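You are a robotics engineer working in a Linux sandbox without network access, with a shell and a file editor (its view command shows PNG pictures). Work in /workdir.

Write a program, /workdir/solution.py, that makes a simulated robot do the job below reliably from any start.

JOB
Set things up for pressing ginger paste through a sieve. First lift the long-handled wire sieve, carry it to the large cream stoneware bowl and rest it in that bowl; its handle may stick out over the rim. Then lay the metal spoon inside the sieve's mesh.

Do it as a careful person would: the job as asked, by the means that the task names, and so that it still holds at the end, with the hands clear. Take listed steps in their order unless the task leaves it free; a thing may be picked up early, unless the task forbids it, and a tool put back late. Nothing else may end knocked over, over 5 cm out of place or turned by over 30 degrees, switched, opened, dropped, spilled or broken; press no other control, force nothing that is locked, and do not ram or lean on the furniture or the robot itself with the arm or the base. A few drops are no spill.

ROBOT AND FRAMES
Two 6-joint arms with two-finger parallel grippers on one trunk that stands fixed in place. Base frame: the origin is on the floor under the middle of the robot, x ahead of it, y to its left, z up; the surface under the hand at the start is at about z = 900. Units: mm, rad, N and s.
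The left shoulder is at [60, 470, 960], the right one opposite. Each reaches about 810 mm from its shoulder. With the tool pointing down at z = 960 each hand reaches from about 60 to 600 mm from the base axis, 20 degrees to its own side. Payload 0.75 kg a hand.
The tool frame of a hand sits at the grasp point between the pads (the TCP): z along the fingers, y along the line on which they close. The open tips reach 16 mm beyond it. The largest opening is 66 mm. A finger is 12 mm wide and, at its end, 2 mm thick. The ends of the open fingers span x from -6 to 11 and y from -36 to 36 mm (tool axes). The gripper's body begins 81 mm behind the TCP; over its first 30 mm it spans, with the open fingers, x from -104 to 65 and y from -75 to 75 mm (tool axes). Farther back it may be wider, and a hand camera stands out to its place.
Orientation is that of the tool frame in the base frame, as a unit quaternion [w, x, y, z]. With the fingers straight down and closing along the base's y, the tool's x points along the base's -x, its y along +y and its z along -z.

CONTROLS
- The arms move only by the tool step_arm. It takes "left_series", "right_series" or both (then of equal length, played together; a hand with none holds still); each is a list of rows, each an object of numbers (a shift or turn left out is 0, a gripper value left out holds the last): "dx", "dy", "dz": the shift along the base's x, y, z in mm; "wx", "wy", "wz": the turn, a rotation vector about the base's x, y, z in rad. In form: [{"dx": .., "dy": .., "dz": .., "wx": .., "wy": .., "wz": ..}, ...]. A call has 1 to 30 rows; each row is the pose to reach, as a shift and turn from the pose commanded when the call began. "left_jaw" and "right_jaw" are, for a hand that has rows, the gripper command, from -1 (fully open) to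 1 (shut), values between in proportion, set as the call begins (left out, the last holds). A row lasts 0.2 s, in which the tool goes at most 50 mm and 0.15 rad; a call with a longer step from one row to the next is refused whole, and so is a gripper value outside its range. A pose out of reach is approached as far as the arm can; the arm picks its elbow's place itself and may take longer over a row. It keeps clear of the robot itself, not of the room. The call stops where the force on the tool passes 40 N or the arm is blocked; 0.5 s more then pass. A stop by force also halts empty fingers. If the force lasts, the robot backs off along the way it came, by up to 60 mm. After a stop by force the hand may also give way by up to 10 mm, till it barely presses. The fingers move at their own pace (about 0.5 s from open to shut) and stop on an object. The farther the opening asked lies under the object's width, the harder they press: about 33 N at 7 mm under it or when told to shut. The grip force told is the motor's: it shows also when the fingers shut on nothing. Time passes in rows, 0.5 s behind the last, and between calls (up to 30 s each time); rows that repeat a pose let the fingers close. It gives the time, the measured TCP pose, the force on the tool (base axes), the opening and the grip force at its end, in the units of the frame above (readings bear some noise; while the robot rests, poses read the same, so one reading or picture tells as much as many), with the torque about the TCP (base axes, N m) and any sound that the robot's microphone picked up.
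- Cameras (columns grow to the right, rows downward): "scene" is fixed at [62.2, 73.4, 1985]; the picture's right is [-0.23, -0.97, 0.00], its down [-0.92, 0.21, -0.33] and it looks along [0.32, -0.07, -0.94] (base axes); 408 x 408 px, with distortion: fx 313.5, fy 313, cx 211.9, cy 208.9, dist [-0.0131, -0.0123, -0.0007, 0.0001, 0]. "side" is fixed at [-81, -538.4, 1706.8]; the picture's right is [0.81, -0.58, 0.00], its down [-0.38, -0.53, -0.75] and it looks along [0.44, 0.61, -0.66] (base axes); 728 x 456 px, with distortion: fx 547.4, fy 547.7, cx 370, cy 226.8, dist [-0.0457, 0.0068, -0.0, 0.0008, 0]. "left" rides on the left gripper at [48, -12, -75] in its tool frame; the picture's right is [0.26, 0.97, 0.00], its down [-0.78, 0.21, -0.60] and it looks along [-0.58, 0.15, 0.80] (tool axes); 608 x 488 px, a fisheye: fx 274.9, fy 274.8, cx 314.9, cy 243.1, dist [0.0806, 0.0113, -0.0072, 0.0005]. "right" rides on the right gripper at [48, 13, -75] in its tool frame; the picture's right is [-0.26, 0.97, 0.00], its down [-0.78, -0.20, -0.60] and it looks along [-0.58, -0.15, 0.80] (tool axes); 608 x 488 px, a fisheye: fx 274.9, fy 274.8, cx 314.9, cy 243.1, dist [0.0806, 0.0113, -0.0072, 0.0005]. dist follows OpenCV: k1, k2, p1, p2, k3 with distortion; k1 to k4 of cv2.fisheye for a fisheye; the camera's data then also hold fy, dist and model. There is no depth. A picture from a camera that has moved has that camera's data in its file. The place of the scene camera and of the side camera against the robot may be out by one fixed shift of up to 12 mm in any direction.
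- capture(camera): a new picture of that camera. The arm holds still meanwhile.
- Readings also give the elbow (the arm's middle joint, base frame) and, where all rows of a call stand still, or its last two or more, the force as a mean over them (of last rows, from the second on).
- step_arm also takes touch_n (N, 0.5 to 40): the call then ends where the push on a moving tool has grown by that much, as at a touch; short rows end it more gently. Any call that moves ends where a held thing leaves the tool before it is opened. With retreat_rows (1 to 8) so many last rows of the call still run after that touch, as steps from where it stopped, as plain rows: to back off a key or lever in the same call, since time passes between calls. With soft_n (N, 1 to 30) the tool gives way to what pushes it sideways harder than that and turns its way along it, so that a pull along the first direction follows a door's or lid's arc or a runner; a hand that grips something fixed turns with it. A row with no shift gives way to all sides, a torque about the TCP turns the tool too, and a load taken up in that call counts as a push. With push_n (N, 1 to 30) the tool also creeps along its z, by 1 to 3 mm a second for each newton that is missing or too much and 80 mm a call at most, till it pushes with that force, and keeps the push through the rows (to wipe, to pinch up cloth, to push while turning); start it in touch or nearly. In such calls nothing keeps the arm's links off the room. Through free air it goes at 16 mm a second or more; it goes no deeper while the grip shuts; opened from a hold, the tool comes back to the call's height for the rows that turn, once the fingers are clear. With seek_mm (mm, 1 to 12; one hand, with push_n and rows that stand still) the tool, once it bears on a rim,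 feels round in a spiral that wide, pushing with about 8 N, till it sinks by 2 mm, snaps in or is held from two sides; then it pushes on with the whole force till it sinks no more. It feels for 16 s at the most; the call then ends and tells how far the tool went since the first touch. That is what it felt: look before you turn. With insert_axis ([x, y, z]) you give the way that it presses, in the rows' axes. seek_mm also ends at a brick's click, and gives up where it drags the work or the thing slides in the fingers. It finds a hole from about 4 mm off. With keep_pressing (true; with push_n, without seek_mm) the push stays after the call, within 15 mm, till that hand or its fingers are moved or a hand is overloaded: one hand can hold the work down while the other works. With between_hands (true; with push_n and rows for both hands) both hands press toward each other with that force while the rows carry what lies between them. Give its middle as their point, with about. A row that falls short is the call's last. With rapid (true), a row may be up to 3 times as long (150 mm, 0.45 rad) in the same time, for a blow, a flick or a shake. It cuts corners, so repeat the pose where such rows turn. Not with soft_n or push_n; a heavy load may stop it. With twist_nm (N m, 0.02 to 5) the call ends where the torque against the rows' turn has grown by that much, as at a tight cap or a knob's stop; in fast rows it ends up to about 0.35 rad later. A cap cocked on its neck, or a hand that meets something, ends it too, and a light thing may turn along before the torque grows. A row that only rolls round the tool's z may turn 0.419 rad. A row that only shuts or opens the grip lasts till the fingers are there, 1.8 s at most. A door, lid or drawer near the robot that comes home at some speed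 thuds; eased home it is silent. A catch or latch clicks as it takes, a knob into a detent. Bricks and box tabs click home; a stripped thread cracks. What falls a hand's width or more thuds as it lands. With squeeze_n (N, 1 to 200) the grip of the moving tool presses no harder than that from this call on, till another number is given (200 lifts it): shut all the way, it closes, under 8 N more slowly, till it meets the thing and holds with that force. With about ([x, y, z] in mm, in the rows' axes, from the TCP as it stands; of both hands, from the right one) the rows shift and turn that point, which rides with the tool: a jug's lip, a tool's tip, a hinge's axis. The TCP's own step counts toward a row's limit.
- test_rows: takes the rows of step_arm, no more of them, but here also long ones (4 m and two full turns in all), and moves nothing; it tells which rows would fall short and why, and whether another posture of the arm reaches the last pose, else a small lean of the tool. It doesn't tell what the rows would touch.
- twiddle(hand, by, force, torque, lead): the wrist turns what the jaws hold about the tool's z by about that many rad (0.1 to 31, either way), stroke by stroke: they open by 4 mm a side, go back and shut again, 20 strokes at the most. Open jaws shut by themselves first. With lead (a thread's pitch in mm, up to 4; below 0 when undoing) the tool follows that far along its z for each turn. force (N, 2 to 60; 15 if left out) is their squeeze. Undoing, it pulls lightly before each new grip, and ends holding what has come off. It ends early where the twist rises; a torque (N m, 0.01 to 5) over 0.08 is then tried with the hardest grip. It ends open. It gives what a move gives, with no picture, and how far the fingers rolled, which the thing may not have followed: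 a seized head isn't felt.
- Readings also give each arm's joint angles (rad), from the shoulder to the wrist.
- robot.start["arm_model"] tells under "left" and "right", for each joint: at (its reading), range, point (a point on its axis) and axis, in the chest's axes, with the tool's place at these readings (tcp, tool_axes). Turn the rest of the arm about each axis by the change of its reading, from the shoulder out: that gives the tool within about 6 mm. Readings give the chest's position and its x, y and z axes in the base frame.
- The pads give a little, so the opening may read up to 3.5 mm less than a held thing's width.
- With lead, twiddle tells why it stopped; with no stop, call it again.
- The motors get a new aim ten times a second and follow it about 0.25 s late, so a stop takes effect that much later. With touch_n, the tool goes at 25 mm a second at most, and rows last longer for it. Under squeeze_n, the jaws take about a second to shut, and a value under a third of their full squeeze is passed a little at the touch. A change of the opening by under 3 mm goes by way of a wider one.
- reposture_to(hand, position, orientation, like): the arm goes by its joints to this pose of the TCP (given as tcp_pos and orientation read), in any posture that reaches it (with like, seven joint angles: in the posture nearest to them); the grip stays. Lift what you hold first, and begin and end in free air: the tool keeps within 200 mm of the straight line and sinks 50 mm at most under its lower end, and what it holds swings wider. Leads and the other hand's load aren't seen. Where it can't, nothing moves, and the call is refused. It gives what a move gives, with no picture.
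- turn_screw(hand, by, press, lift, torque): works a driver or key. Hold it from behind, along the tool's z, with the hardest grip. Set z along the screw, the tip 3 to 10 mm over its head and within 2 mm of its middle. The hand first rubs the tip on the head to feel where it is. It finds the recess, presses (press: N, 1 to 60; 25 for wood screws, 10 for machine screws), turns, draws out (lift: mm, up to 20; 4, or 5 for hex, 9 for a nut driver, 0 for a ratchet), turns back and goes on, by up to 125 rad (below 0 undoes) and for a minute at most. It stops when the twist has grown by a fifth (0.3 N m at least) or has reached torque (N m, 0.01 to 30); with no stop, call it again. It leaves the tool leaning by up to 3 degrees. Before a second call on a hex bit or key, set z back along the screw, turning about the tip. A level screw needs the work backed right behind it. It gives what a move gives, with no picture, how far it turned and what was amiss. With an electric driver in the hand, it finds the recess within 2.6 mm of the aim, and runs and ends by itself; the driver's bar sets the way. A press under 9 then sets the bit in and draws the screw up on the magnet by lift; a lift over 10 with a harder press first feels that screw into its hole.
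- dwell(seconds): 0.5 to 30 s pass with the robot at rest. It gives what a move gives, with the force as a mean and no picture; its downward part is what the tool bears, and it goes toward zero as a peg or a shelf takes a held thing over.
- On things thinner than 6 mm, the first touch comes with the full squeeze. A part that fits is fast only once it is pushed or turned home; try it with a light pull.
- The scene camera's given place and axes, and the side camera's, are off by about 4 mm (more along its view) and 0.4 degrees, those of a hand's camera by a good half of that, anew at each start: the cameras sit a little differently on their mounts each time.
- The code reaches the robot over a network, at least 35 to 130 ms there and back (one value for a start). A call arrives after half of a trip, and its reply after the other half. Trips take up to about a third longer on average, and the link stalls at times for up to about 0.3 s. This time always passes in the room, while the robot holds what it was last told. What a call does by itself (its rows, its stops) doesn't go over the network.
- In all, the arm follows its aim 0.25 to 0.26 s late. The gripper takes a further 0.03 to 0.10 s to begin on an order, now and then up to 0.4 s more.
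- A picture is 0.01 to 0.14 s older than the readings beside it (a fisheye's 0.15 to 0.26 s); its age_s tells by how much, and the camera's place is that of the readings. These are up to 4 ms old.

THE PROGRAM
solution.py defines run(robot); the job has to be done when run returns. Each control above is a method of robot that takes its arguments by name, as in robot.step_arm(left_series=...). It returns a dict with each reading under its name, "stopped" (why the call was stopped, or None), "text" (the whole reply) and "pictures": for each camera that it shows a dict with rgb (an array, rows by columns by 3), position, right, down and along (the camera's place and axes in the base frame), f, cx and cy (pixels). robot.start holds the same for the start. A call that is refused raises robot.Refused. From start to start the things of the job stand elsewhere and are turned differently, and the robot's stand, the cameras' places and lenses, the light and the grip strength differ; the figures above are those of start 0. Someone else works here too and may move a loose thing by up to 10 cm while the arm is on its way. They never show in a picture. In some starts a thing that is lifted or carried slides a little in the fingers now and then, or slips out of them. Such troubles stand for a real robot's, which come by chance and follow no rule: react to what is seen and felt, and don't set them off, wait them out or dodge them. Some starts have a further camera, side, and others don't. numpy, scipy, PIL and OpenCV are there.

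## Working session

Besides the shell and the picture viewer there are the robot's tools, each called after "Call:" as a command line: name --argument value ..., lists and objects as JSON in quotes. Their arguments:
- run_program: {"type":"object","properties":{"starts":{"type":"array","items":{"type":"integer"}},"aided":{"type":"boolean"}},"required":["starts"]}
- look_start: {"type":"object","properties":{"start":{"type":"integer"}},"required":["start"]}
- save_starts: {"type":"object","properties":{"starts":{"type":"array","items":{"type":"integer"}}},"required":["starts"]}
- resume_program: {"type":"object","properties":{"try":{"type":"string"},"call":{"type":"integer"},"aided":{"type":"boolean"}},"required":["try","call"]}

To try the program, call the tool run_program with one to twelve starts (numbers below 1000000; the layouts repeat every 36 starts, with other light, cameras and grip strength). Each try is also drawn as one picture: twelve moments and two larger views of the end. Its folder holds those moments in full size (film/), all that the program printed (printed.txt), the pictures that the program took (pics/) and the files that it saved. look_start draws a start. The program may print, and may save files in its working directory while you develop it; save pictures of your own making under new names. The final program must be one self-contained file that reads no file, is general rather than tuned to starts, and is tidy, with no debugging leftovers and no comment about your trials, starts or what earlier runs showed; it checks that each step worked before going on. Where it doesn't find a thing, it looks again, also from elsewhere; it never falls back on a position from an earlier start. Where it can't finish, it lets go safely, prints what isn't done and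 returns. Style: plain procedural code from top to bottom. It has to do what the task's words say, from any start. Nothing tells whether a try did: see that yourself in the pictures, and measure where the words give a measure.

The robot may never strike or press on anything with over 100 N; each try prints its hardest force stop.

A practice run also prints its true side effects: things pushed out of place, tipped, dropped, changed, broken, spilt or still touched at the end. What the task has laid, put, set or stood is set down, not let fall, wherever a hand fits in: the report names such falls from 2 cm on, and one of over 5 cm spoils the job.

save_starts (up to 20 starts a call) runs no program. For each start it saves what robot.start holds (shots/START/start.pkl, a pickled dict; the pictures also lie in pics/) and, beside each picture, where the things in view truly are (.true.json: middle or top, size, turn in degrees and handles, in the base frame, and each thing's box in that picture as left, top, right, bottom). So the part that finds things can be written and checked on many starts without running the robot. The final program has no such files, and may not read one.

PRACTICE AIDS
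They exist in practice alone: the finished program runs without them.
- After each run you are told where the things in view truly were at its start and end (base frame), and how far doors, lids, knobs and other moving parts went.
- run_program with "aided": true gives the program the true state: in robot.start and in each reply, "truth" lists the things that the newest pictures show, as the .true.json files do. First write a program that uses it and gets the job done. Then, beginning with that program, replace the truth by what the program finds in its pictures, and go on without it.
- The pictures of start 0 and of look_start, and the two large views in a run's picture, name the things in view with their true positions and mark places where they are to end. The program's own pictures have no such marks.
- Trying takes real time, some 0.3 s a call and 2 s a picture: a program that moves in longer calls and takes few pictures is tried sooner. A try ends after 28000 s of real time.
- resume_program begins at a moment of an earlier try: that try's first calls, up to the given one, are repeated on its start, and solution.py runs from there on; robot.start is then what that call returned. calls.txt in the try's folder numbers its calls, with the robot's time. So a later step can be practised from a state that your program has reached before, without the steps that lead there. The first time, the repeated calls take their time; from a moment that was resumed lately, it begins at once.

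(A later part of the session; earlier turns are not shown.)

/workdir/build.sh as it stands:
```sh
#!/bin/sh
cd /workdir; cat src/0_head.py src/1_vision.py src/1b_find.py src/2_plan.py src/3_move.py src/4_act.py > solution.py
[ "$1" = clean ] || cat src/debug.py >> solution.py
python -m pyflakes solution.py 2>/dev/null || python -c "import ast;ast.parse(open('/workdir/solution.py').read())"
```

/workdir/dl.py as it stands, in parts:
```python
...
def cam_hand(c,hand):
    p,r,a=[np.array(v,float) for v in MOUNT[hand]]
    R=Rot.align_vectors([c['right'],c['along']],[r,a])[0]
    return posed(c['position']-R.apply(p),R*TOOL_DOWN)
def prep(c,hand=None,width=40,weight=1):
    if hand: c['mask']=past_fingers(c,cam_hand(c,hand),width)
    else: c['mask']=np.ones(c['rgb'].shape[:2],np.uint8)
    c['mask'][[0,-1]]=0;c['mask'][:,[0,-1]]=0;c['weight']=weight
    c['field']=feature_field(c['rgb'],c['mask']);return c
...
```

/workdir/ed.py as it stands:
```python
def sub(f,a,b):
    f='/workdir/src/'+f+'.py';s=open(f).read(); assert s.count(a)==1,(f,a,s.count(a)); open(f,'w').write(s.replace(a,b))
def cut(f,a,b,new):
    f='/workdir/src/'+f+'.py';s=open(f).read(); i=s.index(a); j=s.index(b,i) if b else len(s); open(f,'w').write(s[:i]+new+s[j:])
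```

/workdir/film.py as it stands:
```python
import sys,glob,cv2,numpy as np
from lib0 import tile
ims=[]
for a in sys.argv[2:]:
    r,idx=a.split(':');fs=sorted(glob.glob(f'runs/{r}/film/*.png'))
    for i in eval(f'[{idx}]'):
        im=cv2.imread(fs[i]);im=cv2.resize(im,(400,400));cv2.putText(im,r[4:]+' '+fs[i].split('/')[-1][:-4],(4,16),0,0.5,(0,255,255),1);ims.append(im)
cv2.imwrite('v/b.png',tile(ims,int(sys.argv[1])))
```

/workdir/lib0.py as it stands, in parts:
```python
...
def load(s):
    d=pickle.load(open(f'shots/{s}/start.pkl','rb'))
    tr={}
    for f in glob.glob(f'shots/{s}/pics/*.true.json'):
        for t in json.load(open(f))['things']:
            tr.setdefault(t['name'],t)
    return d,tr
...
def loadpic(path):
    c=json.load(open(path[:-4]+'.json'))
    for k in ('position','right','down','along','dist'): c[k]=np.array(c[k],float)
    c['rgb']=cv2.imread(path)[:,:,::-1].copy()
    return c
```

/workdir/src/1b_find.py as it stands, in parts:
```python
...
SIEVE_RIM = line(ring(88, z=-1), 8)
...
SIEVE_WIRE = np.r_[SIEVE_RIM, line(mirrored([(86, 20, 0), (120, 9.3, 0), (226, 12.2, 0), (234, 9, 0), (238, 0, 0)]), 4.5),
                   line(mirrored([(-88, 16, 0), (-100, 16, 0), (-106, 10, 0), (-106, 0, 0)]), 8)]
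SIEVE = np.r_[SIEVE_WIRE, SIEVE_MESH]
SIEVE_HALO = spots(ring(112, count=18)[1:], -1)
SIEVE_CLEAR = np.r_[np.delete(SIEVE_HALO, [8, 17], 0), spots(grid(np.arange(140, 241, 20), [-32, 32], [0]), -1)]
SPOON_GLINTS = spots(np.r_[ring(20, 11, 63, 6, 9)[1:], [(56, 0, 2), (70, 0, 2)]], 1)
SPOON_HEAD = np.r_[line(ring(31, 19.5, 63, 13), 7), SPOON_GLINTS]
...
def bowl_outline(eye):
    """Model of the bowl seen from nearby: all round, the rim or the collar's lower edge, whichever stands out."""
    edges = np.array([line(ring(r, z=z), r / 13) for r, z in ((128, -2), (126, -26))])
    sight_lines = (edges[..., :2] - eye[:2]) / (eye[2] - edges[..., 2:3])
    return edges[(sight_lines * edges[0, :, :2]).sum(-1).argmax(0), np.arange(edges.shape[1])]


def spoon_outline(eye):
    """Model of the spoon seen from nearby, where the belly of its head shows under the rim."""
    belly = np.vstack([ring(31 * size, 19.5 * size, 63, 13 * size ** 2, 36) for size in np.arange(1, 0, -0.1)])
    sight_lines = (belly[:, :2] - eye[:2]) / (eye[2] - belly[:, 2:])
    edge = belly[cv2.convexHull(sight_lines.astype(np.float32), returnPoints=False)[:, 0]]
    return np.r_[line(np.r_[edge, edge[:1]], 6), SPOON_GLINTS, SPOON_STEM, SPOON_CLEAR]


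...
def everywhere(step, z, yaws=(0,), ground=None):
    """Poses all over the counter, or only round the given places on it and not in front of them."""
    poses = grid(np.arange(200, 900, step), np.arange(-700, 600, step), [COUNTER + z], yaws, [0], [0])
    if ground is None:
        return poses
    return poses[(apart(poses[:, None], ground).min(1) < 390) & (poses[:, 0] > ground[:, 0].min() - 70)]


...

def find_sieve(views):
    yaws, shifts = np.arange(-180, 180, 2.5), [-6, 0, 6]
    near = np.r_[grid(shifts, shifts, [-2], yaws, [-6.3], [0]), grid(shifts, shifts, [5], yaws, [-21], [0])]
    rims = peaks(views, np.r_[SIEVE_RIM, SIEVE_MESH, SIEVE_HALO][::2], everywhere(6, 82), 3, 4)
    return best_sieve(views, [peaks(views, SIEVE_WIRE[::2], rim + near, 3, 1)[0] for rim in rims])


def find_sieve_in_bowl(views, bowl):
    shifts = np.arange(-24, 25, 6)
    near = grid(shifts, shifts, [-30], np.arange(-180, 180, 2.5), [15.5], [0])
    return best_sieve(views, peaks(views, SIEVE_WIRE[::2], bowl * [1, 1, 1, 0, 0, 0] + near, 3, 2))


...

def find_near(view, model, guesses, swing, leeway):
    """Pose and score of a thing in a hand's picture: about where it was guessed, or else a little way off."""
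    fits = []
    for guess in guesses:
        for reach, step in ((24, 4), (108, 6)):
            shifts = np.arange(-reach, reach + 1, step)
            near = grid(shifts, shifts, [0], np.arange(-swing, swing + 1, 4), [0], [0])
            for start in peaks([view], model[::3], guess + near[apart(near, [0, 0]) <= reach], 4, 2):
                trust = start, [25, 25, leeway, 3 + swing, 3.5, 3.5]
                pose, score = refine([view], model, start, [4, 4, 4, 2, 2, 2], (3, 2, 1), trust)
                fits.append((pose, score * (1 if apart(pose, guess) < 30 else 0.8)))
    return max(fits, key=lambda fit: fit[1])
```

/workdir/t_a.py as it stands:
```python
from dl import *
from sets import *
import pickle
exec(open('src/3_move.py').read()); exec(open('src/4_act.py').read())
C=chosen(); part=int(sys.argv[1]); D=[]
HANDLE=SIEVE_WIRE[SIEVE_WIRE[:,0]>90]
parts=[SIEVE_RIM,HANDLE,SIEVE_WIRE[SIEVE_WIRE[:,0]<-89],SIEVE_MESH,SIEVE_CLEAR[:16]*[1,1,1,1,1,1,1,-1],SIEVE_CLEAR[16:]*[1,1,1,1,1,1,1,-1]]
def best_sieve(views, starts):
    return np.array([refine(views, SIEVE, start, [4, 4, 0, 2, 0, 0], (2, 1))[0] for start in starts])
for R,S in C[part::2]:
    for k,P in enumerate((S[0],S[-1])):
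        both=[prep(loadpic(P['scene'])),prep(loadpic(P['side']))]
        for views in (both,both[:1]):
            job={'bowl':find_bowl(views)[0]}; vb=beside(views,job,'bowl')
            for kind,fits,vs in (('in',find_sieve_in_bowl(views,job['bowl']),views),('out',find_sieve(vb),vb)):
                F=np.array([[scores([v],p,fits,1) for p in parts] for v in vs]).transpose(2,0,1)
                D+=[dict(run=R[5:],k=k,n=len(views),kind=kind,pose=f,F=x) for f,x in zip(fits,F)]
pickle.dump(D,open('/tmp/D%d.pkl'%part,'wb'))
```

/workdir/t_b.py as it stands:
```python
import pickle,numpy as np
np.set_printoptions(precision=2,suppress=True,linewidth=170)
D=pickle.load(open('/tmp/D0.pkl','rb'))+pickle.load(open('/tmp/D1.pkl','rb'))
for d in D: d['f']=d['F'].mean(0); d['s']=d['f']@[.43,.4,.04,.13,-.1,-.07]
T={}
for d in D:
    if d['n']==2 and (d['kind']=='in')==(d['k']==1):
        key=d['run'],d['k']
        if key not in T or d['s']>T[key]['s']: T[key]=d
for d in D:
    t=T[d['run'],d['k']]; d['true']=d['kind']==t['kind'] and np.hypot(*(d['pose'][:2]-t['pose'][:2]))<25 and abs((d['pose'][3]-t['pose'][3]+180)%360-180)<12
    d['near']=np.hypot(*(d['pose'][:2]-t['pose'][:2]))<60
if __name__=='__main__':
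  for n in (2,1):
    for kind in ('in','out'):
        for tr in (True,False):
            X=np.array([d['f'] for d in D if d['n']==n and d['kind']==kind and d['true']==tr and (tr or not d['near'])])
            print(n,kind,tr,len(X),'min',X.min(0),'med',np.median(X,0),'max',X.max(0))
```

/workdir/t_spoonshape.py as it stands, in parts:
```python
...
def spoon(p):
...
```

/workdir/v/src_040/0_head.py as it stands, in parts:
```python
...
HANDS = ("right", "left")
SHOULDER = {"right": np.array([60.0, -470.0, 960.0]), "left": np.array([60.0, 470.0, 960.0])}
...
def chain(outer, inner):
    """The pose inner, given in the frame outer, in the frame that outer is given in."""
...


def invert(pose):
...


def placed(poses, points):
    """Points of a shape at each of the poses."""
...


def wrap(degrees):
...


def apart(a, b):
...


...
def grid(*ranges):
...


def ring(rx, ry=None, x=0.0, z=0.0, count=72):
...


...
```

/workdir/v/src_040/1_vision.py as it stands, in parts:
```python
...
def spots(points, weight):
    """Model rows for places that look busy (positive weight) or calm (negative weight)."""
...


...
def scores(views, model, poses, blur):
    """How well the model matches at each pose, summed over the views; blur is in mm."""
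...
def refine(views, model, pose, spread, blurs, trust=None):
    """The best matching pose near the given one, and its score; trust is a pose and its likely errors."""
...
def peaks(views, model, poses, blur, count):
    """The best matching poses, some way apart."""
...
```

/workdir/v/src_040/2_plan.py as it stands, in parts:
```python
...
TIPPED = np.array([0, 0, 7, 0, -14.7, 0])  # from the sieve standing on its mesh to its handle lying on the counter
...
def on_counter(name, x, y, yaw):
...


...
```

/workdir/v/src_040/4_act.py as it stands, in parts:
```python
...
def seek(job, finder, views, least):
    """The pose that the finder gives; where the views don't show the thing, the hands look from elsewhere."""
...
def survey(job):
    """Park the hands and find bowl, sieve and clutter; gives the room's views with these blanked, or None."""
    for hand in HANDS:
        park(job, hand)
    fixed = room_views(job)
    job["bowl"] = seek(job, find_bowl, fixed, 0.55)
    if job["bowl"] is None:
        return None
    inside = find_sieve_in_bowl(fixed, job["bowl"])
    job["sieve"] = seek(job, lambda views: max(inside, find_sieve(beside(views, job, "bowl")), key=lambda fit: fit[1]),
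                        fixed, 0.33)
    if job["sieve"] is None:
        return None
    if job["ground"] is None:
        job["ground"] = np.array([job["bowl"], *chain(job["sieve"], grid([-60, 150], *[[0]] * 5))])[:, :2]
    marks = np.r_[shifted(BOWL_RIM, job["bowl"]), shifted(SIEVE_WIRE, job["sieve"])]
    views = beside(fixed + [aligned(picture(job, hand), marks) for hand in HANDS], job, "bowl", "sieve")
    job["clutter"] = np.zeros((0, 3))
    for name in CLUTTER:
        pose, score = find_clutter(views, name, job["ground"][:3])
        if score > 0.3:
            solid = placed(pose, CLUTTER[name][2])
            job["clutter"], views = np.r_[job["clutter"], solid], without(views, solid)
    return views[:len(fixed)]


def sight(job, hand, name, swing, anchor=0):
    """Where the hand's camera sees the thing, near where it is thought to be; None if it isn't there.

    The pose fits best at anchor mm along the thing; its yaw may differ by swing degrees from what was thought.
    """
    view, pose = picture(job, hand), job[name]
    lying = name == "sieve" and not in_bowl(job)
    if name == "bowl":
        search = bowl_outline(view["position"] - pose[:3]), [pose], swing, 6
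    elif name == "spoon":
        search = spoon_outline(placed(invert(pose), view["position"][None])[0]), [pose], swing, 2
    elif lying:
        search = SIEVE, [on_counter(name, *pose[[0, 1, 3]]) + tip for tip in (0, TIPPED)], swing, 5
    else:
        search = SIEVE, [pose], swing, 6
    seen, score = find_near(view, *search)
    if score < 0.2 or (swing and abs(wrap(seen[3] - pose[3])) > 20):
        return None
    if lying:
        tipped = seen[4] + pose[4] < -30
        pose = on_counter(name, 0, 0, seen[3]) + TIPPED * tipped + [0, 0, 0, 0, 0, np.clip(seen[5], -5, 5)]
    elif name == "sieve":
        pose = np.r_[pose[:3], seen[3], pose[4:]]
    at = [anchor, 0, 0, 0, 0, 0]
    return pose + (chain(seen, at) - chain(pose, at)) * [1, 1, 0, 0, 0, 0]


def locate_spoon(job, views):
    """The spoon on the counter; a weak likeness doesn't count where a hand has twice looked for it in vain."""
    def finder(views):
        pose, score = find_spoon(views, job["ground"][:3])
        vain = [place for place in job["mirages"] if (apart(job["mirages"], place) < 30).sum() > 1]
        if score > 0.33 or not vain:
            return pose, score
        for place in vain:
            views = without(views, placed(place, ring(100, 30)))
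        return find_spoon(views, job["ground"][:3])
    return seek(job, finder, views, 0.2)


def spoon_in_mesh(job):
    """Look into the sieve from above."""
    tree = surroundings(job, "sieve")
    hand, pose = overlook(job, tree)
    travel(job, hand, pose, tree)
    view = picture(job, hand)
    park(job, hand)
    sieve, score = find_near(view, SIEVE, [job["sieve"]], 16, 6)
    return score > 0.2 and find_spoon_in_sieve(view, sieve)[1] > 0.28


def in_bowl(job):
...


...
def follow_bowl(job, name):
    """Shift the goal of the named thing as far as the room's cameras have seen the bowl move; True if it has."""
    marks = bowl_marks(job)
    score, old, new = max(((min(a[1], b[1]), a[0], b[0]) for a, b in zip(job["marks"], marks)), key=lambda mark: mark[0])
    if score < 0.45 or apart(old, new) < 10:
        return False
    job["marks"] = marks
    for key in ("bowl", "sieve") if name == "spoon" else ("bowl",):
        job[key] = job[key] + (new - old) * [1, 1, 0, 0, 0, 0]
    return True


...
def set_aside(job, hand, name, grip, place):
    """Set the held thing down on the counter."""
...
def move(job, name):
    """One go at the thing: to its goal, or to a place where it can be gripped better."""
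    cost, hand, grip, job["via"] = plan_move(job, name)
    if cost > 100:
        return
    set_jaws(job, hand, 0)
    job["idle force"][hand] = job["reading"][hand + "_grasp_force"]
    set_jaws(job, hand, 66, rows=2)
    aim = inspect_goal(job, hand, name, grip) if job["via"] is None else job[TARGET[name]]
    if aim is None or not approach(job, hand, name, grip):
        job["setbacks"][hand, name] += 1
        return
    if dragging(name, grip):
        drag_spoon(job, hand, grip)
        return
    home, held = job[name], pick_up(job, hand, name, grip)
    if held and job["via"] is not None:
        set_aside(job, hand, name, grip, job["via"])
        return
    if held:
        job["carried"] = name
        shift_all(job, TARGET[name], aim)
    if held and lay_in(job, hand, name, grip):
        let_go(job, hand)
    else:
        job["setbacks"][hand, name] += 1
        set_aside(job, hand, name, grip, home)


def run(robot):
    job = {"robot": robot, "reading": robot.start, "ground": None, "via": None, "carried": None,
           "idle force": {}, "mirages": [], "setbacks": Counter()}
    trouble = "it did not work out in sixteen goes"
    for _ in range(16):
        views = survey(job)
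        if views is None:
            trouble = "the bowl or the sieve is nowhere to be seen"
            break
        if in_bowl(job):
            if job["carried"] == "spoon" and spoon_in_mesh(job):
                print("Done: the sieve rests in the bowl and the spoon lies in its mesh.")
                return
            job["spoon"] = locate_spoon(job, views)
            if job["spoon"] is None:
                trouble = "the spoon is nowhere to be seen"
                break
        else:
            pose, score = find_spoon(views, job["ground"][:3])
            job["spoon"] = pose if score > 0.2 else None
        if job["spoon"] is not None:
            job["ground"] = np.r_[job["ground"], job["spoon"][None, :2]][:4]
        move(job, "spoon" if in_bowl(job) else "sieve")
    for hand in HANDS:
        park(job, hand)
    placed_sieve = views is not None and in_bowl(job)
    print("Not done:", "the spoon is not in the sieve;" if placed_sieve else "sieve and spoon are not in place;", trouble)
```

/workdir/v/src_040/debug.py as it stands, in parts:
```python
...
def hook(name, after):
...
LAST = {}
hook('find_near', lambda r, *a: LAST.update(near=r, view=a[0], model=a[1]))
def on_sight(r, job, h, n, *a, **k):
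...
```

```bash
cd /workdir; sed -i 's/^for R,S in C\[part/import dl; dl.best_sieve=best_sieve\nfor R,S in C[part/' t_a.py; export OMP_NUM_THREADS=1; (timeout 560 python t_a.py 0 &  timeout 560 python t_a.py 1; wait); python t_b.py
```

```text
2 in True 45 min [0.47 0.11 0.   0.47 0.46 0.08] med [0.57 0.38 0.12 0.61 0.56 0.4 ] max [0.65 0.62 0.42 0.74 0.71 0.6 ]
2 in False 46 min [0.18 0.04 0.   0.11 0.29 0.12] med [0.29 0.18 0.05 0.31 0.4  0.32] max [0.41 0.28 0.18 0.45 0.51 0.73]
2 out True 47 min [0.47 0.23 0.   0.48 0.25 0.11] med [0.6  0.55 0.07 0.65 0.31 0.27] max [0.7  0.68 0.31 0.76 0.47 0.44]
2 out False 136 min [0.12 0.09 0.   0.25 0.13 0.05] med [0.25 0.22 0.05 0.66 0.42 0.4 ] max [0.45 0.39 0.23 0.84 0.71 0.74]
1 in True 39 min [0.5  0.25 0.   0.44 0.38 0.14] med [0.68 0.54 0.13 0.58 0.6  0.37] max [0.79 0.74 0.63 0.69 0.71 0.57]
1 in False 46 min [0.2  0.   0.   0.1  0.17 0.03] med [0.31 0.26 0.04 0.23 0.35 0.25] max [0.4  0.59 0.24 0.53 0.49 0.67]
1 out True 25 min [0.48 0.32 0.   0.42 0.13 0.1 ] med [0.63 0.56 0.13 0.66 0.28 0.2 ] max [0.76 0.82 0.6  0.8  0.4  0.36]
1 out False 158 min [0.2  0.06 0.   0.29 0.11 0.  ] med [0.34 0.28 0.   0.72 0.36 0.39] max [0.54 0.6  0.35 0.9  0.85 0.8 ]
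```

```bash
cd /workdir; cat > t_c.py <<'E'
from t_b import *
from scipy.optimize import minimize
U=[d for d in D if d['true'] or not d['near']]
X=np.array([np.r_[d['f'],1,d['kind']=='in'] for d in U]); y=np.array([d['true'] for d in U])*2-1
w=minimize(lambda w:np.logaddexp(0,-y*(X@w)).sum()+0.003*(w[:6]**2).sum(),np.zeros(8)).x; print(w/w[0])
for W,b in (([1,.3,0,0,-.3,-.2],.08),([1,.25,0,0,0,0],0),([1,.3,0,0,-.2,-.2],.05),(w[:6]/w[0],w[7]/w[0])):
    for d in D: d['v']=d['f']@W+b*(d['kind']=='in')
    print(np.array(W))
    for n in (2,1):
        t=[d['v'] for d in U if d['n']==n and d['true']]; f=[d['v'] for d in U if d['n']==n and not d['true']]
        print('  ',n,np.sort(t)[:4],np.sort(f)[-4:],end=' wrong:')
        for key in T:
            c=[d for d in D if (d['run'],d['k'])==key and d['n']==n]; best=max(c,key=lambda d:d['v'])
            if not best['true']: print(key,best['kind'],best['pose'][[0,1,3]].round(),T[key]['pose'][[0,1,3]].round(),end='; ')
        print()
E
python t_c.py
```

```text
[ 1.    0.2   0.08  0.07 -0.17 -0.16 -0.5   0.09]
[ 1.   0.3  0.   0.  -0.3 -0.2]
   2 [0.35 0.38 0.39 0.39] [0.31 0.32 0.32 0.35] wrong:
   1 [0.43 0.47 0.47 0.47] [0.39 0.39 0.4  0.46] wrong:
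[1.   0.25 0.   0.   0.   0.  ]
   2 [0.55 0.55 0.57 0.58] [0.49 0.5  0.51 0.51] wrong:
   1 [0.56 0.57 0.63 0.63] [0.62 0.63 0.65 0.65] wrong:
[ 1.   0.3  0.   0.  -0.2 -0.2]
   2 [0.38 0.41 0.43 0.43] [0.33 0.33 0.33 0.36] wrong:
   1 [0.46 0.5  0.5  0.51] [0.4  0.44 0.45 0.46] wrong:
[ 1.    0.2   0.08  0.07 -0.17 -0.16]
   2 [0.48 0.48 0.51 0.52] [0.4  0.41 0.41 0.44] wrong:
   1 [0.5  0.53 0.57 0.58] [0.48 0.5  0.5  0.51] wrong:
```

```bash
cd /workdir; cat > e_tmp.py <<'E'
from ed import *
cut('1b_find',"SIEVE_HALO =","SPOON_GLINTS =","""SIEVE_HALO = spots(ring(112, count=18)[1:], -1)
SIEVE_CLEAR = np.r_[np.delete(SIEVE_HALO, [8, 17], 0), spots(grid(np.arange(140, 241, 20), [-32, 32], [0]), -1)]
""")
cut('1b_find',"def best_sieve(","def find_sieve(views)",'''def best_sieve(views, starts):
    """Clutter passes for mesh and handle, so a whole rim with calm round it counts most."""
    fits = np.array([refine(views, SIEVE, start, [4, 4, 0, 2, 0, 0], (2, 1))[0] for start in starts])
    value = scores(views, np.vstack([SIEVE_WIRE, *[SIEVE_RIM, SIEVE_CLEAR] * 3]), fits, 1) / len(views)
    return fits[value.argmax()], value.max()


''')
sub('1b_find','''    """Poses all over the counter, or only round the given places on it and not in front of them."""''','''    """Poses on the counter: all within reach, or those round the given places and not in front of them."""''')
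sub('1b_find','''    if ground is None:
        return poses
''','''    if ground is None:
        return poses[np.minimum(*(apart(poses, SHOULDER[hand]) for hand in HANDS)) < 800]
''')
sub('1b_find','''    return best_sieve(views, peaks(views, SIEVE_WIRE[::2], bowl * [1, 1, 1, 0, 0, 0] + near, 3, 2))
''','''    pose, score = best_sieve(views, peaks(views, SIEVE_WIRE[::2], bowl * [1, 1, 1, 0, 0, 0] + near, 3, 2))
    return pose, score + 0.07  # the bowl's own rim leaves less calm round it
''')
sub('4_act','''                        fixed, 0.33)''','''                        fixed, 0.32)''')
cut('4_act','''    lying = name == "sieve" and not in_bowl(job)''','''    if lying:
        tipped''','''    lying = name == "sieve" and not in_bowl(job)
    if name == "bowl":
        guesses = [(bowl_outline(view["position"] - pose[:3]), pose, 6)]
    elif name == "spoon":
        ways = [chain(pose, [0, 0, 0, turn, 0, 0]) for turn in ((0, 180) if swing else (0,))]
        guesses = [(spoon_outline(placed(invert(way), view["position"][None])[0]), way, 2) for way in ways]
    elif lying:
        guesses = [(SIEVE, on_counter(name, *pose[[0, 1, 3]]) + tip, 5) for tip in (0, TIPPED)]
    else:
        guesses = [(SIEVE, pose, 6)]
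    seen, score = max((find_near(view, *guess, swing) for guess in guesses), key=lambda fit: fit[1])
    if score < 0.2:
        return None
    if swing and abs(wrap(seen[3] - pose[3])) > 20:
        job["glimpse"][name] = seen
        return None
''')
cut('1b_find',"def find_near(",None,'''def find_near(view, model, guess, leeway, swing):
    """Pose and score of a thing in a hand's picture: about where it was guessed, or else a little way off."""
    fits = []
    for reach, step in ((24, 4), (108, 6)):
        shifts = np.arange(-reach, reach + 1, step)
        near = grid(shifts, shifts, [0], np.arange(-swing, swing + 1, 4), [0], [0])
        for start in peaks([view], model[::3], guess + near[apart(near, [0, 0]) <= reach], 4, 2):
            trust = start, [25, 25, leeway, 3 + swing, 3.5, 3.5]
            pose, score = refine([view], model, start, [4, 4, 4, 2, 2, 2], (3, 2, 1), trust)
            fits.append((pose, score * (1 if apart(pose, guess) < 30 else 0.8)))
    return max(fits, key=lambda fit: fit[1])
''')
sub('4_act','find_near(view, SIEVE, [job["sieve"]], 16, 6)','find_near(view, SIEVE, job["sieve"], 6, 16)')
E
python e_tmp.py
cat > t_flip.py <<'E'
from dl import *
np.set_printoptions(precision=0)
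F=sorted(glob.glob('runs/0[34]*_start*/fit*.npz'))
n=0
for f in F:
    d=np.load(f)
    if str(d['name'])!='spoon' or d['hand'][2]<990 or float(d['width'])<60: continue
    n+=1
    if n%2!=int(sys.argv[1]): continue
    R=os.path.dirname(f); k=int(os.path.basename(f)[3:-4])
    pics=glob.glob(R+'/pics/*_%s.png'%d['cam'])
    cs=[loadpic(p) for p in pics]; c=min(cs,key=lambda c:np.linalg.norm(cam_hand(c,str(d['cam']))[:3]-d['hand'][:3]))
    if np.linalg.norm(cam_hand(c,str(d['cam']))[:3]-d['hand'][:3])>8: continue
    v=prep(c,str(d['cam']),66); o=[]
    for t in (0,180):
        way=chain(d['guess'],[0,0,0,t,0,0]); o.append(find_near(v,spoon_outline(placed(invert(way),v['position'][None])[0]),way,2,32))
    print(R[5:],k,'%.2f %.2f'%(o[0][1],o[1][1]),'err',wrap(max(o,key=lambda f:f[1])[0]-d['truth'])[[0,1,3]],flush=True)
E
export OMP_NUM_THREADS=1; (timeout 560 python t_flip.py 0 > /tmp/o0 &  timeout 560 python t_flip.py 1 > /tmp/o1; wait); cat /tmp/o0 /tmp/o1 | sort | tr -s ' ' | sed 's/_start/_/' | paste - - -
```

```text
030_123 10 0.43 0.24 err [-6. -9. 3.]	030_123 113 0.38 0.31 err [-9. -6. -8.]	030_123 138 0.41 0.32 err [-9. -8. -7.]
030_123 166 0.40 0.32 err [ -9. -6. -10.]	030_123 185 0.41 0.31 err [-9. -8. -7.]	030_123 211 0.41 0.32 err [ -9. -5. -10.]
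030_123 237 0.41 0.31 err [-9. -8. -7.]	030_123 263 0.41 0.31 err [-9. -8. -7.]	030_123 287 0.40 0.33 err [-8. -7. -6.]
030_123 37 0.43 0.24 err [ -8. -10. 6.]	030_123 63 0.41 0.25 err [-10. -9. -2.]	030_123 88 0.40 0.33 err [-9. -3. -5.]
032_123 10 0.44 0.25 err [-4. -8. 2.]	032_123 36 0.39 0.31 err [-9. -2. -0.]	032_123 63 0.39 0.32 err [-8. -6. -2.]
032_123 90 0.39 0.17 err [-6. -4. -0.]	034_122 105 0.41 0.27 err [-4. -8. -2.]	034_122 58 0.39 0.15 err [-2. -7. -0.]
034_123 118 0.38 0.33 err [-8. -6. -2.]	034_123 145 0.53 0.24 err [ 1. -4. -2.]	034_123 189 0.41 0.16 err [-8. 5. 1.]
034_123 65 0.44 0.25 err [ -7. -10. 4.]	034_130 104 0.46 0.17 err [15. 13. -3.]	034_130 147 0.38 0.17 err [4. 2. 3.]
034_130 77 0.44 0.20 err [ 7. 10. -4.]	034_136 120 0.36 0.29 err [ 14. -10. -31.]	034_136 139 0.35 0.27 err [ 17. 3. -31.]
034_136 160 0.27 0.25 err [ -23. -164. -5.]	034_136 181 0.23 0.26 err [-111. -66. -163.]	034_136 208 0.30 0.25 err [-21. 177. -1.]
034_136 242 0.30 0.28 err [-31. 166. 166.]	034_136 278 0.36 0.31 err [ 29. -108. -167.]	037_110 108 0.44 0.23 err [-10. -16. 1.]
037_110 62 0.53 0.22 err [-3. -9. -2.]	037_122 128 0.39 0.15 err [ 1. 4. -3.]	037_122 62 0.39 0.17 err [-3. -7. -0.]
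037_122 87 0.36 0.12 err [-2. -7. -2.]	037_130 127 0.36 0.19 err [ 4. 8. -3.]	037_130 58 0.35 0.16 err [ 8. 19. 1.]
037_130 82 0.47 0.19 err [13. 12. -2.]	037_136 144 0.37 0.17 err [-2. 8. -1.]	037_136 165 0.38 0.27 err [-1. 2. -1.]
037_136 211 0.38 0.30 err [-0. 9. -3.]	037_136 234 0.40 0.25 err [-0. -0. -1.]	037_136 288 0.28 0.30 err [ -2. -5. -170.]
037_136 313 0.32 0.31 err [-17. 107. 33.]	037_136 333 0.25 0.22 err [-32. 111. -15.]	037_136 356 0.36 0.26 err [-12. -16. -4.]
037_136 389 0.41 0.32 err [-1. 7. -2.]	037_136 435 0.38 0.39 err [123. 10. 143.]	037_136 453 0.22 0.35 err [122. 10. 140.]
037_136 482 0.18 0.23 err [ -14. 139. -164.]	038_110 107 0.46 0.20 err [ 2. -19. -2.]	038_110 64 0.49 0.22 err [ -4. -10. -2.]
038_111 115 0.52 0.21 err [ 4. 1. -0.]	038_122 110 0.47 0.18 err [-3. 6. -4.]	038_122 65 0.34 0.14 err [-2. -6. -1.]
038_136 112 0.41 0.26 err [ 0. 6. -2.]	038_136 129 0.39 0.29 err [-0. 2. -1.]	038_136 147 0.42 0.27 err [ 0. 8. -3.]
038_136 164 0.42 0.27 err [-0. 7. -2.]	038_136 183 0.40 0.29 err [0. 3. 0.]	038_136 201 0.39 0.30 err [-0. 1. -1.]
038_136 215 0.43 0.22 err [-10. -17. -0.]	038_136 271 0.39 0.25 err [-12. -17. -4.]	038_136 299 0.38 0.25 err [-10. -16. -5.]
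038_136 327 0.38 0.20 err [ -6. -17. -4.]	038_136 355 0.40 0.27 err [-11. -17. -3.]	038_136 410 0.38 0.24 err [ -7. -18. -4.]
039_123 113 0.54 0.23 err [ 1. -2. -3.]	039_123 157 0.46 0.20 err [-7. 11. 1.]	039_123 63 0.43 0.24 err [ -6. -10. -2.]
039_136 144 0.43 0.21 err [-10. -19. 1.]	039_136 172 0.37 0.19 err [ -3. -21. -8.]	039_136 206 0.53 0.22 err [ 3. -3. -1.]
041_1018 73 0.25 0.54 err [-0. 11. 2.]	041_1019 104 0.49 0.30 err [-2. 6. 1.]	041_1019 62 0.46 0.19 err [-11. -4. -1.]
```

```bash
cd /workdir; cat > e_tmp.py <<'E'
from ed import *
sub('4_act','''    if score < 0.2:
        return None
    if swing and abs(wrap(seen[3] - pose[3])) > 20:
        job["glimpse"][name] = seen
        return None
''','''    turned = swing and abs(wrap(seen[3] - pose[3])) > 20
    job["glimpse"] = seen if turned and name == "spoon" and score > 0.33 else None
    if turned or score < 0.2:
        return None
''')
cut('4_act','def locate_spoon(','    def finder(views)','''def locate_spoon(job, views):
    """The spoon on the counter, turned the way that a hand has just seen it.

    A weak likeness doesn't count where a hand has twice looked for it in vain.
    """
''')
sub('4_act','''    return seek(job, finder, views, 0.2)
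''','''    spoon = seek(job, finder, views, 0.2)
    if spoon is not None and job["glimpse"] is not None and apart(spoon, job["glimpse"]) < 50:
        spoon[3] = job["glimpse"][3]
    job["glimpse"] = None
    return spoon
''')
sub('4_act','''        set_aside(job, hand, name, grip, job["via"])
''','''        set_aside(job, hand, name, grip, job["via"])
        job["setbacks"].clear()
''')
sub('4_act','''"idle force": {}, "mirages": [],''','''"idle force": {}, "mirages": [], "glimpse": None,''')
sub('4_act','''apart(old, new) < 10''','''apart(old, new) < 16''')
sub('debug','''hook('find_near', lambda r, *a: LAST.update(near=r, view=a[0], model=a[1]))''','''def on_near(r, *a):
    if LAST.get('view') is not a[0] or r[1] > LAST['near'][1]: LAST.update(near=r, view=a[0], model=a[1])
hook('find_near', on_near)''')
E
python e_tmp.py; ./build.sh; cat lg.sh
```

```text
#!/bin/sh
# compact logs of a run batch
for d in runs/$1*; do echo "== $d"; grep -v "^SURVEY bowl\|^lookout.*room [1-9][0-9]\|^pick_up True\|^let go\|^lay_in True\|^marks\|^short \[-\?[0-9] -\?[0-9] -\?[0-9] " $d/log.txt | sed 's/ F\[[^]]*\]//; s/^sight \([a-z]*\) \([0-9.]*\) \[[^]]*\]/  see \1 \2/; s/bowl \([0-9.]*\) \[[^]]*\]/\1/g' | cut -c1-150 | grep "${2:-.}"; done
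```

Call:
resume_program --try "040_start1018" --call 245 --aided true

```text
start 1018: the program ran to its end; ended at 566 s after 56 calls; force stops 0; side effects: sieve was let fall 2 cm into its place; picture: runs/043_start1018/film.png
truly, at the start (base frame, mm): sieve middle [350.0, -130.0, 946.0], turned -90.0 degrees; stoneware mixing bowl middle [400.0, 170.0, 962.0], turned -90.0 degrees; spoon middle [509.0, -68.0, 909.0], turned 110.0 degrees; batter tub lid middle [423.0, -435.0, 1105.0], turned -90.0 degrees; batter tub middle [423.0, -435.0, 1003.0], turned -90.0 degrees; spare tub lid middle [577.0, -609.0, 1107.0], turned -90.0 degrees; spare tub middle [577.0, -612.0, 1004.0], turned -90.0 degrees; yellow citrus reamer middle [524.0, -237.0, 1030.0], turned -90.0 degrees; juicer cup middle [516.0, -236.0, 961.0], turned -90.0 degrees; steel milk jug middle [619.0, -286.0, 947.0], turned -150.0 degrees
truly, at the end (base frame, mm): sieve middle [332.0, 122.0, 989.0], turned -142.0 degrees; stoneware mixing bowl middle [398.0, 171.0, 962.0], turned -92.0 degrees; spoon middle [369.0, 199.0, 970.0], turned -66.0 degrees; batter tub lid middle [423.0, -435.0, 1105.0], turned -90.0 degrees; batter tub middle [423.0, -435.0, 1003.0], turned -90.0 degrees; spare tub lid middle [577.0, -609.0, 1107.0], turned -90.0 degrees; spare tub middle [577.0, -612.0, 1004.0], turned -90.0 degrees; yellow citrus reamer middle [524.0, -237.0, 1030.0], turned -90.0 degrees
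truly, parts that move: hand soap pump slides from 0 (shut) to 12 (open) mm: -0 at the start, -0 to -0 on the way, -0 at the end; front lid clip turns from 0 (shut) to 110 (open) degrees: 0 at the start, 0 to 0 on the way, 0 at the end; left lid clip turns from 0 (shut) to 110 (open) degrees: 0 at the start, 0 to 0 on the way, 0 at the end
Done: the sieve rests in the bowl and the spoon lies in its mesh.
```

```bash
cd /workdir; cat runs/043_start1018/log.txt | cut -c1-200; python - <<'E'
import glob,re
print(sorted(p.split('/')[-1] for p in glob.glob('/workdir/runs/043_start1018/pics/*.png')))
E
python - <<'E'
L=[l.split() for l in open('/workdir/runs/040_start1018/calls.txt')]
print([ (l[0]) for l in L if l[3]=='capture'][40:75])
E
```

```text
SURVEY bowl 1.56 [-3 -5 0 0] | sieve_in_bowl 0.54 [-8 -10 1 -1] | sieve 0.21 [-169 -78 -65 -22] | rea 1.6[524 -245] | jar 0.5[645 -163] | bot 0.4[681 -97] | tub 0.5[692 438] | pan 1.4[664 246]
SURVEY spoon 0.41 [-4 -14 4 2]
PLAN spoon cost 2.0 left [20 0 16 10 16 0] via None
rest cost 0.8 [356 177 975 -56 -19 0] hand [369 157 983 -56 -3 0]
lookout [378 158 1114 -56 -0 0] room 38
sight sieve 0.55 [387 176 997 -140 14 -2] err [1 8 1 2 -2 -7] pic 11
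marks bowl 0.56 [-16 -7 0 0] | bowl 0.44 [4 -14 0 0]
lookout [322 -16 1029 -59 12 -0] room 38
sight spoon 0.54 [334 -12 899 -93 1 3] err [4 9 -1 -0 3 -14] pic 16
sight spoon 0.37 [332 -17 897 -94 3 4] err [2 4 -3 -1 5 -13] pic 22
touch True t514 l [330 -37 914 -79 16 0] w41.5 g0 F[7 -9 15] dz -2
shut t518 l [333 -37 914 -79 17 1] w3.2 g30 F[1 3 9]
short [-2 -2 -11 0 -1 -1] of [333 -37 949 -79 17 1]
pick_up True t521 l [331 -38 937 -79 16 0] w3.2 g31 F[-4 6 -8]
rest cost 0.8 [364 194 975 -55 -19 0] hand [378 174 983 -55 -3 -0]
follow False bowl 0.42 [-17 -6 0 0] | bowl 0.46 [3 -14 0 0] held [13 13 9 12 11 -33] pic 36
touch True t538 l [376 177 982 -56 -2 0] w2.6 g31 F[9 -9 5] dz -1
lay_in True t538 l [376 177 982 -56 -2 0] w2.6 g31 F[9 -9 5]
short [1 -1 -7 0 -1 -0] of [376 177 1050 -56 -2 0]
let go t543 l [377 175 1043 -55 -3 -0] w22.0 g0 F[-4 3 -8]
SURVEY bowl 1.54 [-3 -4 0 0] | sieve_in_bowl 0.53 [-8 -9 1 -1] | sieve 0.17 | rea 1.6[524 -245] | jar 0.5[645 -163] | bot 0.5[680 -96] | tub 0.5[677 440] | pan 1.2[679 238]
short [7 -4 -16 0 -1 -2] of [380 172 1180 -91 12 7]
in mesh 0.53 sieve 0.32 pic 54
END sieve [386 168 996 -141 16 5] spoon [369 199 961 -66 -33 36] bowl [398 171]
['284_scene.png', '285_side.png', '286_right.png', '287_left.png', '292_scene.png', '293_side.png', '294_left.png', '299_left.png', '305_left.png', '319_scene.png', '320_side.png', '331_scene.png', '332_side.png', '333_right.png', '334_left.png', '338_left.png']
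['155', '161', '165', '190', '191', '192', '193', '194', '195', '196', '197', '198', '199', '200', '201', '202', '203', '204', '205', '212', '213', '214', '219', '226', '246', '247', '248', '249', '253', '261', '265', '288', '289', '290', '291']
```

```bash
cd /workdir; python - <<'E'
import glob
for R in ('040_start1018','040_start1016'):
    L=[l.split() for l in open('/workdir/runs/%s/calls.txt'%R)]
    c=[int(l[0]) for l in L if l[3]=='capture']
    p=sorted(int(p.split('/')[-1][:3]) for p in glob.glob('/workdir/runs/%s/pics/*.png'%R))[4:]
    print(len(c),len(p),[(a,b-a) for a,b in zip(c,p)][:70]); print(set(l[3] for l in L))
E
sed -n 226,246p runs/040_start1018/calls.txt | awk '{printf "%s:%s ", $1,$2}'
```

```text
110 110 [(5, 1), (6, 1), (7, 1), (8, 1), (13, 3), (14, 3), (15, 3), (18, 4), (25, 5), (38, 9), (39, 9), (54, 13), (55, 13), (56, 13), (57, 13), (62, 15), (63, 15), (64, 15), (68, 16), (74, 17), (80, 18), (84, 19), (85, 19), (86, 19), (87, 19), (94, 20), (95, 20), (96, 20), (100, 20), (107, 21), (111, 22), (112, 22), (113, 22), (114, 22), (119, 23), (124, 24), (127, 24), (152, 27), (153, 27), (154, 27), (155, 27), (161, 28), (165, 28), (190, 31), (191, 31), (192, 31), (193, 31), (194, 31), (195, 31), (196, 31), (197, 31), (198, 31), (199, 31), (200, 31), (201, 31), (202, 31), (203, 31), (204, 31), (205, 31), (212, 32), (213, 32), (214, 32), (219, 32), (226, 32), (246, 34), (247, 34), (248, 34), (249, 34), (253, 34), (261, 35)]
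{'capture', 'step_arm'}
42 42 [(5, 1), (6, 1), (7, 1), (8, 1), (14, 3), (15, 3), (16, 3), (19, 4), (23, 4), (26, 5), (27, 5), (28, 5), (29, 5), (35, 7), (36, 7), (37, 7), (40, 8), (45, 9), (55, 12), (56, 12), (70, 16), (71, 16), (72, 16), (73, 16), (78, 17), (82, 18), (107, 22), (108, 22), (109, 22), (110, 22), (115, 23), (116, 23), (117, 23), (122, 23), (128, 24), (142, 26), (143, 26), (153, 27), (154, 27), (155, 27), (156, 27), (159, 27)]
{'capture', 'step_arm'}
226:430.0 227:432.3 228:433.2 229:435.2 230:437.1 231:439.1 232:441.2 233:444.0 234:445.3 235:446.7 236:449.2 237:450.1 238:455.5 239:456.8 240:457.8 241:459.4 242:461.1 243:463.1 244:464.6 245:467.6 246:467.6 
```

Call:
resume_program --try "040_start1018" --call 201 --aided true

```text
start 1018: the program ran to its end; ended at 669 s after 146 calls; force stops 0; side effects: sieve was let fall 2 cm into its place; picture: runs/044_start1018/film.png
truly, at the start (base frame, mm): sieve middle [350.0, -130.0, 946.0], turned -90.0 degrees; stoneware mixing bowl middle [400.0, 170.0, 962.0], turned -90.0 degrees; spoon middle [509.0, -68.0, 909.0], turned 110.0 degrees; batter tub lid middle [423.0, -435.0, 1105.0], turned -90.0 degrees; batter tub middle [423.0, -435.0, 1003.0], turned -90.0 degrees; spare tub lid middle [577.0, -609.0, 1107.0], turned -90.0 degrees; spare tub middle [577.0, -612.0, 1004.0], turned -90.0 degrees; yellow citrus reamer middle [524.0, -237.0, 1030.0], turned -90.0 degrees; juicer cup middle [516.0, -236.0, 961.0], turned -90.0 degrees; steel milk jug middle [619.0, -286.0, 947.0], turned -150.0 degrees
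truly, at the end (base frame, mm): sieve middle [332.0, 122.0, 989.0], turned -142.0 degrees; stoneware mixing bowl middle [398.0, 171.0, 962.0], turned -92.0 degrees; spoon middle [355.0, 145.0, 984.0], turned 32.0 degrees; batter tub lid middle [423.0, -435.0, 1105.0], turned -90.0 degrees; batter tub middle [423.0, -435.0, 1003.0], turned -90.0 degrees; spare tub lid middle [577.0, -609.0, 1107.0], turned -90.0 degrees; spare tub middle [577.0, -612.0, 1004.0], turned -90.0 degrees; yellow citrus reamer middle [524.0, -237.0, 1030.0], turned -90.0 degrees; juicer cup middle [516.0, -236.0, 961.0], turned -90.0 degrees
truly, parts that move: hand soap pump slides from 0 (shut) to 12 (open) mm: -0 at the start, -0 to -0 on the way, -0 at the end; front lid clip turns from 0 (shut) to 110 (open) degrees: 0 at the start, 0 to 0 on the way, 0 at the end; left lid clip turns from 0 (shut) to 110 (open) degrees: 0 at the start, 0 to 0 on the way, 0 at the end
Done: the sieve rests in the bowl and the spoon lies in its mesh.
```

```bash
cd /workdir; ./lg.sh 044; python film.py 4 040_start1018:4,5,6,7
```

```text
== runs/044_start1018
SURVEY spoon 0.50 [-3 -10 0 2]
PLAN spoon cost 0.7 left [10 0 16 0 32 0] via None
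rest cost 0.4 [340 129 986 36 -44 0] hand [355 139 990 36 -12 -0]
  see sieve 0.36 err [1 5 2 2 -3 -7] pic 11
  see spoon 0.45 err [0 10 -2 -0 4 -15] pic 16
  see spoon 0.37 err [-4 11 -2 -1 5 -16] pic 23
touch True t435 l [360 -76 912 -72 33 1] w41.8 g0 dz -4
shut t440 l [362 -76 912 -72 34 1] w4.9 g31
short [-2 -3 -11 0 -1 -1] of [362 -76 947 -72 34 1]
rest cost 0.4 [350 142 986 40 -44 0] hand [364 154 990 40 -12 -0]
STOP t445 l [367 -86 1108 -74 44 4] w0.0 g24 goal [360 -78 1105 -74 44 3] (left hand): the held thing left the tool; the commanded p
SOUND heard: thud
lay_in False t454 l [364 154 1066 41 -11 -0] w0.0 g24
short [-3 2 10 -1 0 -1] of [364 155 1136 40 -11 -2]
short [5 -4 -10 1 -0 1] of [361 156 1180 38 -9 -13]
short [8 -5 -17 1 -2 -1] of [379 173 1180 -92 12 7]
in mesh 0.22 sieve 0.31 pic 50
SURVEY spoon 0.48 [-3 -17 5 -0]
PLAN spoon cost 3.8 right [10 0 16 180 32 0] via [352 -75 900 -73 0 0]
  see spoon 0.45 err [-5 -4 -0 3 2 0] pic 57
  see spoon 0.47 err [-2 -1 -2 2 0 -2] pic 63
touch True t522 r [335 -2 917 113 33 -0] w42.3 g1 dz 1
shut t527 r [333 -1 917 113 33 -1] w6.1 g31
touch True t540 r [356 -67 917 106 32 -0] w6.1 g31 dz 1
short [3 1 17 2 1 -3] of [358 -66 1180 111 35 -8]
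short [6 -5 -16 0 -1 -2] of [379 170 1180 -92 12 8]
in mesh 0.22 sieve 0.31 pic 91
SURVEY spoon 0.56 [-3 -15 4 -0]
PLAN spoon cost 0.6 left [10 0 16 0 24 0] via None
rest cost 0.3 [339 130 985 31 -43 0] hand [355 139 990 31 -19 0]
  see sieve 0.34 err [1 5 -1 1 -2 -7] pic 100
  see spoon 0.48 err [4 9 -1 0 -1 -2] pic 103
  see spoon 0.43 err [1 8 -1 -1 3 -3] pic 110
touch True t611 l [360 -66 913 -72 25 0] w41.8 g0 dz -3
shut t616 l [363 -66 913 -72 25 0] w3.8 g31
rest cost 0.3 [349 143 986 39 -44 0] hand [364 154 990 39 -19 -0]
follow False 0.61 | 0.44 held [5 15 5 30 12 -61] pic 125
touch True t640 l [363 156 987 39 -19 -2] w3.5 g31 dz -3
short [0 -1 -10 0 -0 1] of [363 156 1056 39 -19 -1]
short [4 -2 -14 0 -1 -2] of [382 170 1180 -91 13 8]
in mesh 0.63 sieve 0.32 pic 144
END sieve [386 168 996 -141 16 5] spoon [355 145 975 32 -51 50] bowl [398 171]
```

```bash
cd /workdir
cat > t_a.py <<'E'
import glob,re,numpy as np
np.set_printoptions(precision=1,suppress=True,linewidth=170)
rows=[]
for f in sorted(glob.glob('runs/0[234]*/log.txt')):
    if int(f[5:8])<26: continue
    t=open(f).read().split('\n')
    for i,l in enumerate(t):
        m=re.match(r'sq200 in hand \[([^]]*)\].* w([\d.]+) g(\d+)',l)
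        if m and float(m[2])>16:
            a=[float(x) for x in m[1].split()]; o=[f[5:-8],l.split()[-13] if 0 else '',float(m[2]),a[0],a[2],a[4]]
            held=None
            for k in t[i+1:i+16]:
                if k.startswith('PLAN'): break
                m2=re.search(r'held \[([^]]*)\]',k)
                if m2: held=[float(x) for x in m2[1].split()]
                m3=re.match(r'touch \w+ t\d+ (\w) \[([^]]*)\] w([\d.]+) g(\d+).* dz (-?\d+)',k)
                if m3 and held:
                    h=[float(x) for x in m3[2].split()]
                    print(o[0],m3[1],'w',o[2],'x,dz,a',o[3:],'| w',m3[3],held[0],held[2],held[4],'roll',held[5],'| hand z,pitch',h[2],h[4],'dz',m3[5]); break
E
python t_a.py
```

```text
026_start119 r w 22.4 x,dz,a [105.0, -6.0, 47.0] | w 22.7 107.0 -8.0 44.0 roll 7.0 | hand z,pitch 1024.0 21.0 dz -25
026_start123 r w 25.4 x,dz,a [124.0, 5.0, 38.0] | w 25.7 123.0 5.0 40.0 roll 5.0 | hand z,pitch 1042.0 24.0 dz -2
026_start20 r w 22.7 x,dz,a [109.0, -2.0, 17.0] | w 22.9 112.0 -5.0 -26.0 roll -2.0 | hand z,pitch 1035.0 22.0 dz -14
034_start122 r w 22.0 x,dz,a [113.0, -11.0, 44.0] | w 24.3 114.0 -5.0 49.0 roll 1.0 | hand z,pitch 1041.0 20.0 dz 0
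034_start123 r w 21.2 x,dz,a [108.0, -15.0, 41.0] | w 20.9 108.0 -17.0 39.0 roll 6.0 | hand z,pitch 1042.0 24.0 dz 7
034_start130 r w 19.8 x,dz,a [107.0, -22.0, 36.0] | w 19.5 105.0 -20.0 37.0 roll 5.0 | hand z,pitch 1034.0 34.0 dz 16
034_start136 l w 19.8 x,dz,a [103.0, -20.0, 40.0] | w 20.2 98.0 -17.0 39.0 roll 5.0 | hand z,pitch 1044.0 21.0 dz 4
037_start110 r w 20.7 x,dz,a [109.0, -19.0, 39.0] | w 21.0 107.0 -20.0 38.0 roll 8.0 | hand z,pitch 1038.0 20.0 dz -3
037_start122 r w 21.9 x,dz,a [110.0, -12.0, 43.0] | w 22.2 109.0 -12.0 43.0 roll 7.0 | hand z,pitch 1040.0 20.0 dz -0
037_start130 r w 22.4 x,dz,a [113.0, -11.0, 43.0] | w 22.6 112.0 -5.0 47.0 roll -5.0 | hand z,pitch 1045.0 27.0 dz 16
037_start136 l w 21.1 x,dz,a [103.0, -12.0, 44.0] | w 21.6 101.0 -11.0 43.0 roll 7.0 | hand z,pitch 1045.0 22.0 dz 4
038_start110 r w 20.4 x,dz,a [112.0, -20.0, 38.0] | w 21.0 108.0 -20.0 39.0 roll 2.0 | hand z,pitch 1038.0 24.0 dz 3
038_start111 l w 20.6 x,dz,a [104.0, -9.0, 42.0] | w 21.1 106.0 -17.0 38.0 roll 6.0 | hand z,pitch 1038.0 20.0 dz -2
038_start122 r w 22.0 x,dz,a [110.0, -11.0, 43.0] | w 22.2 109.0 -11.0 44.0 roll -2.0 | hand z,pitch 1040.0 23.0 dz 6
038_start136 l w 21.6 x,dz,a [105.0, -13.0, 44.0] | w 21.9 102.0 -10.0 42.0 roll 9.0 | hand z,pitch 1043.0 21.0 dz 3
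039_start123 r w 22.1 x,dz,a [111.0, -11.0, 43.0] | w 22.5 110.0 -8.0 46.0 roll 6.0 | hand z,pitch 1043.0 25.0 dz 8
039_start136 l w 21.3 x,dz,a [108.0, -12.0, 45.0] | w 21.8 106.0 -11.0 43.0 roll 8.0 | hand z,pitch 1043.0 21.0 dz 3
041_start1018 r w 21.2 x,dz,a [107.0, -13.0, 42.0] | w 19.4 107.0 -29.0 34.0 roll 6.0 | hand z,pitch 1030.0 28.0 dz 0
041_start1019 r w 20.8 x,dz,a [101.0, -12.0, 43.0] | w 21.3 100.0 -14.0 40.0 roll 0.0 | hand z,pitch 1043.0 21.0 dz 2
```

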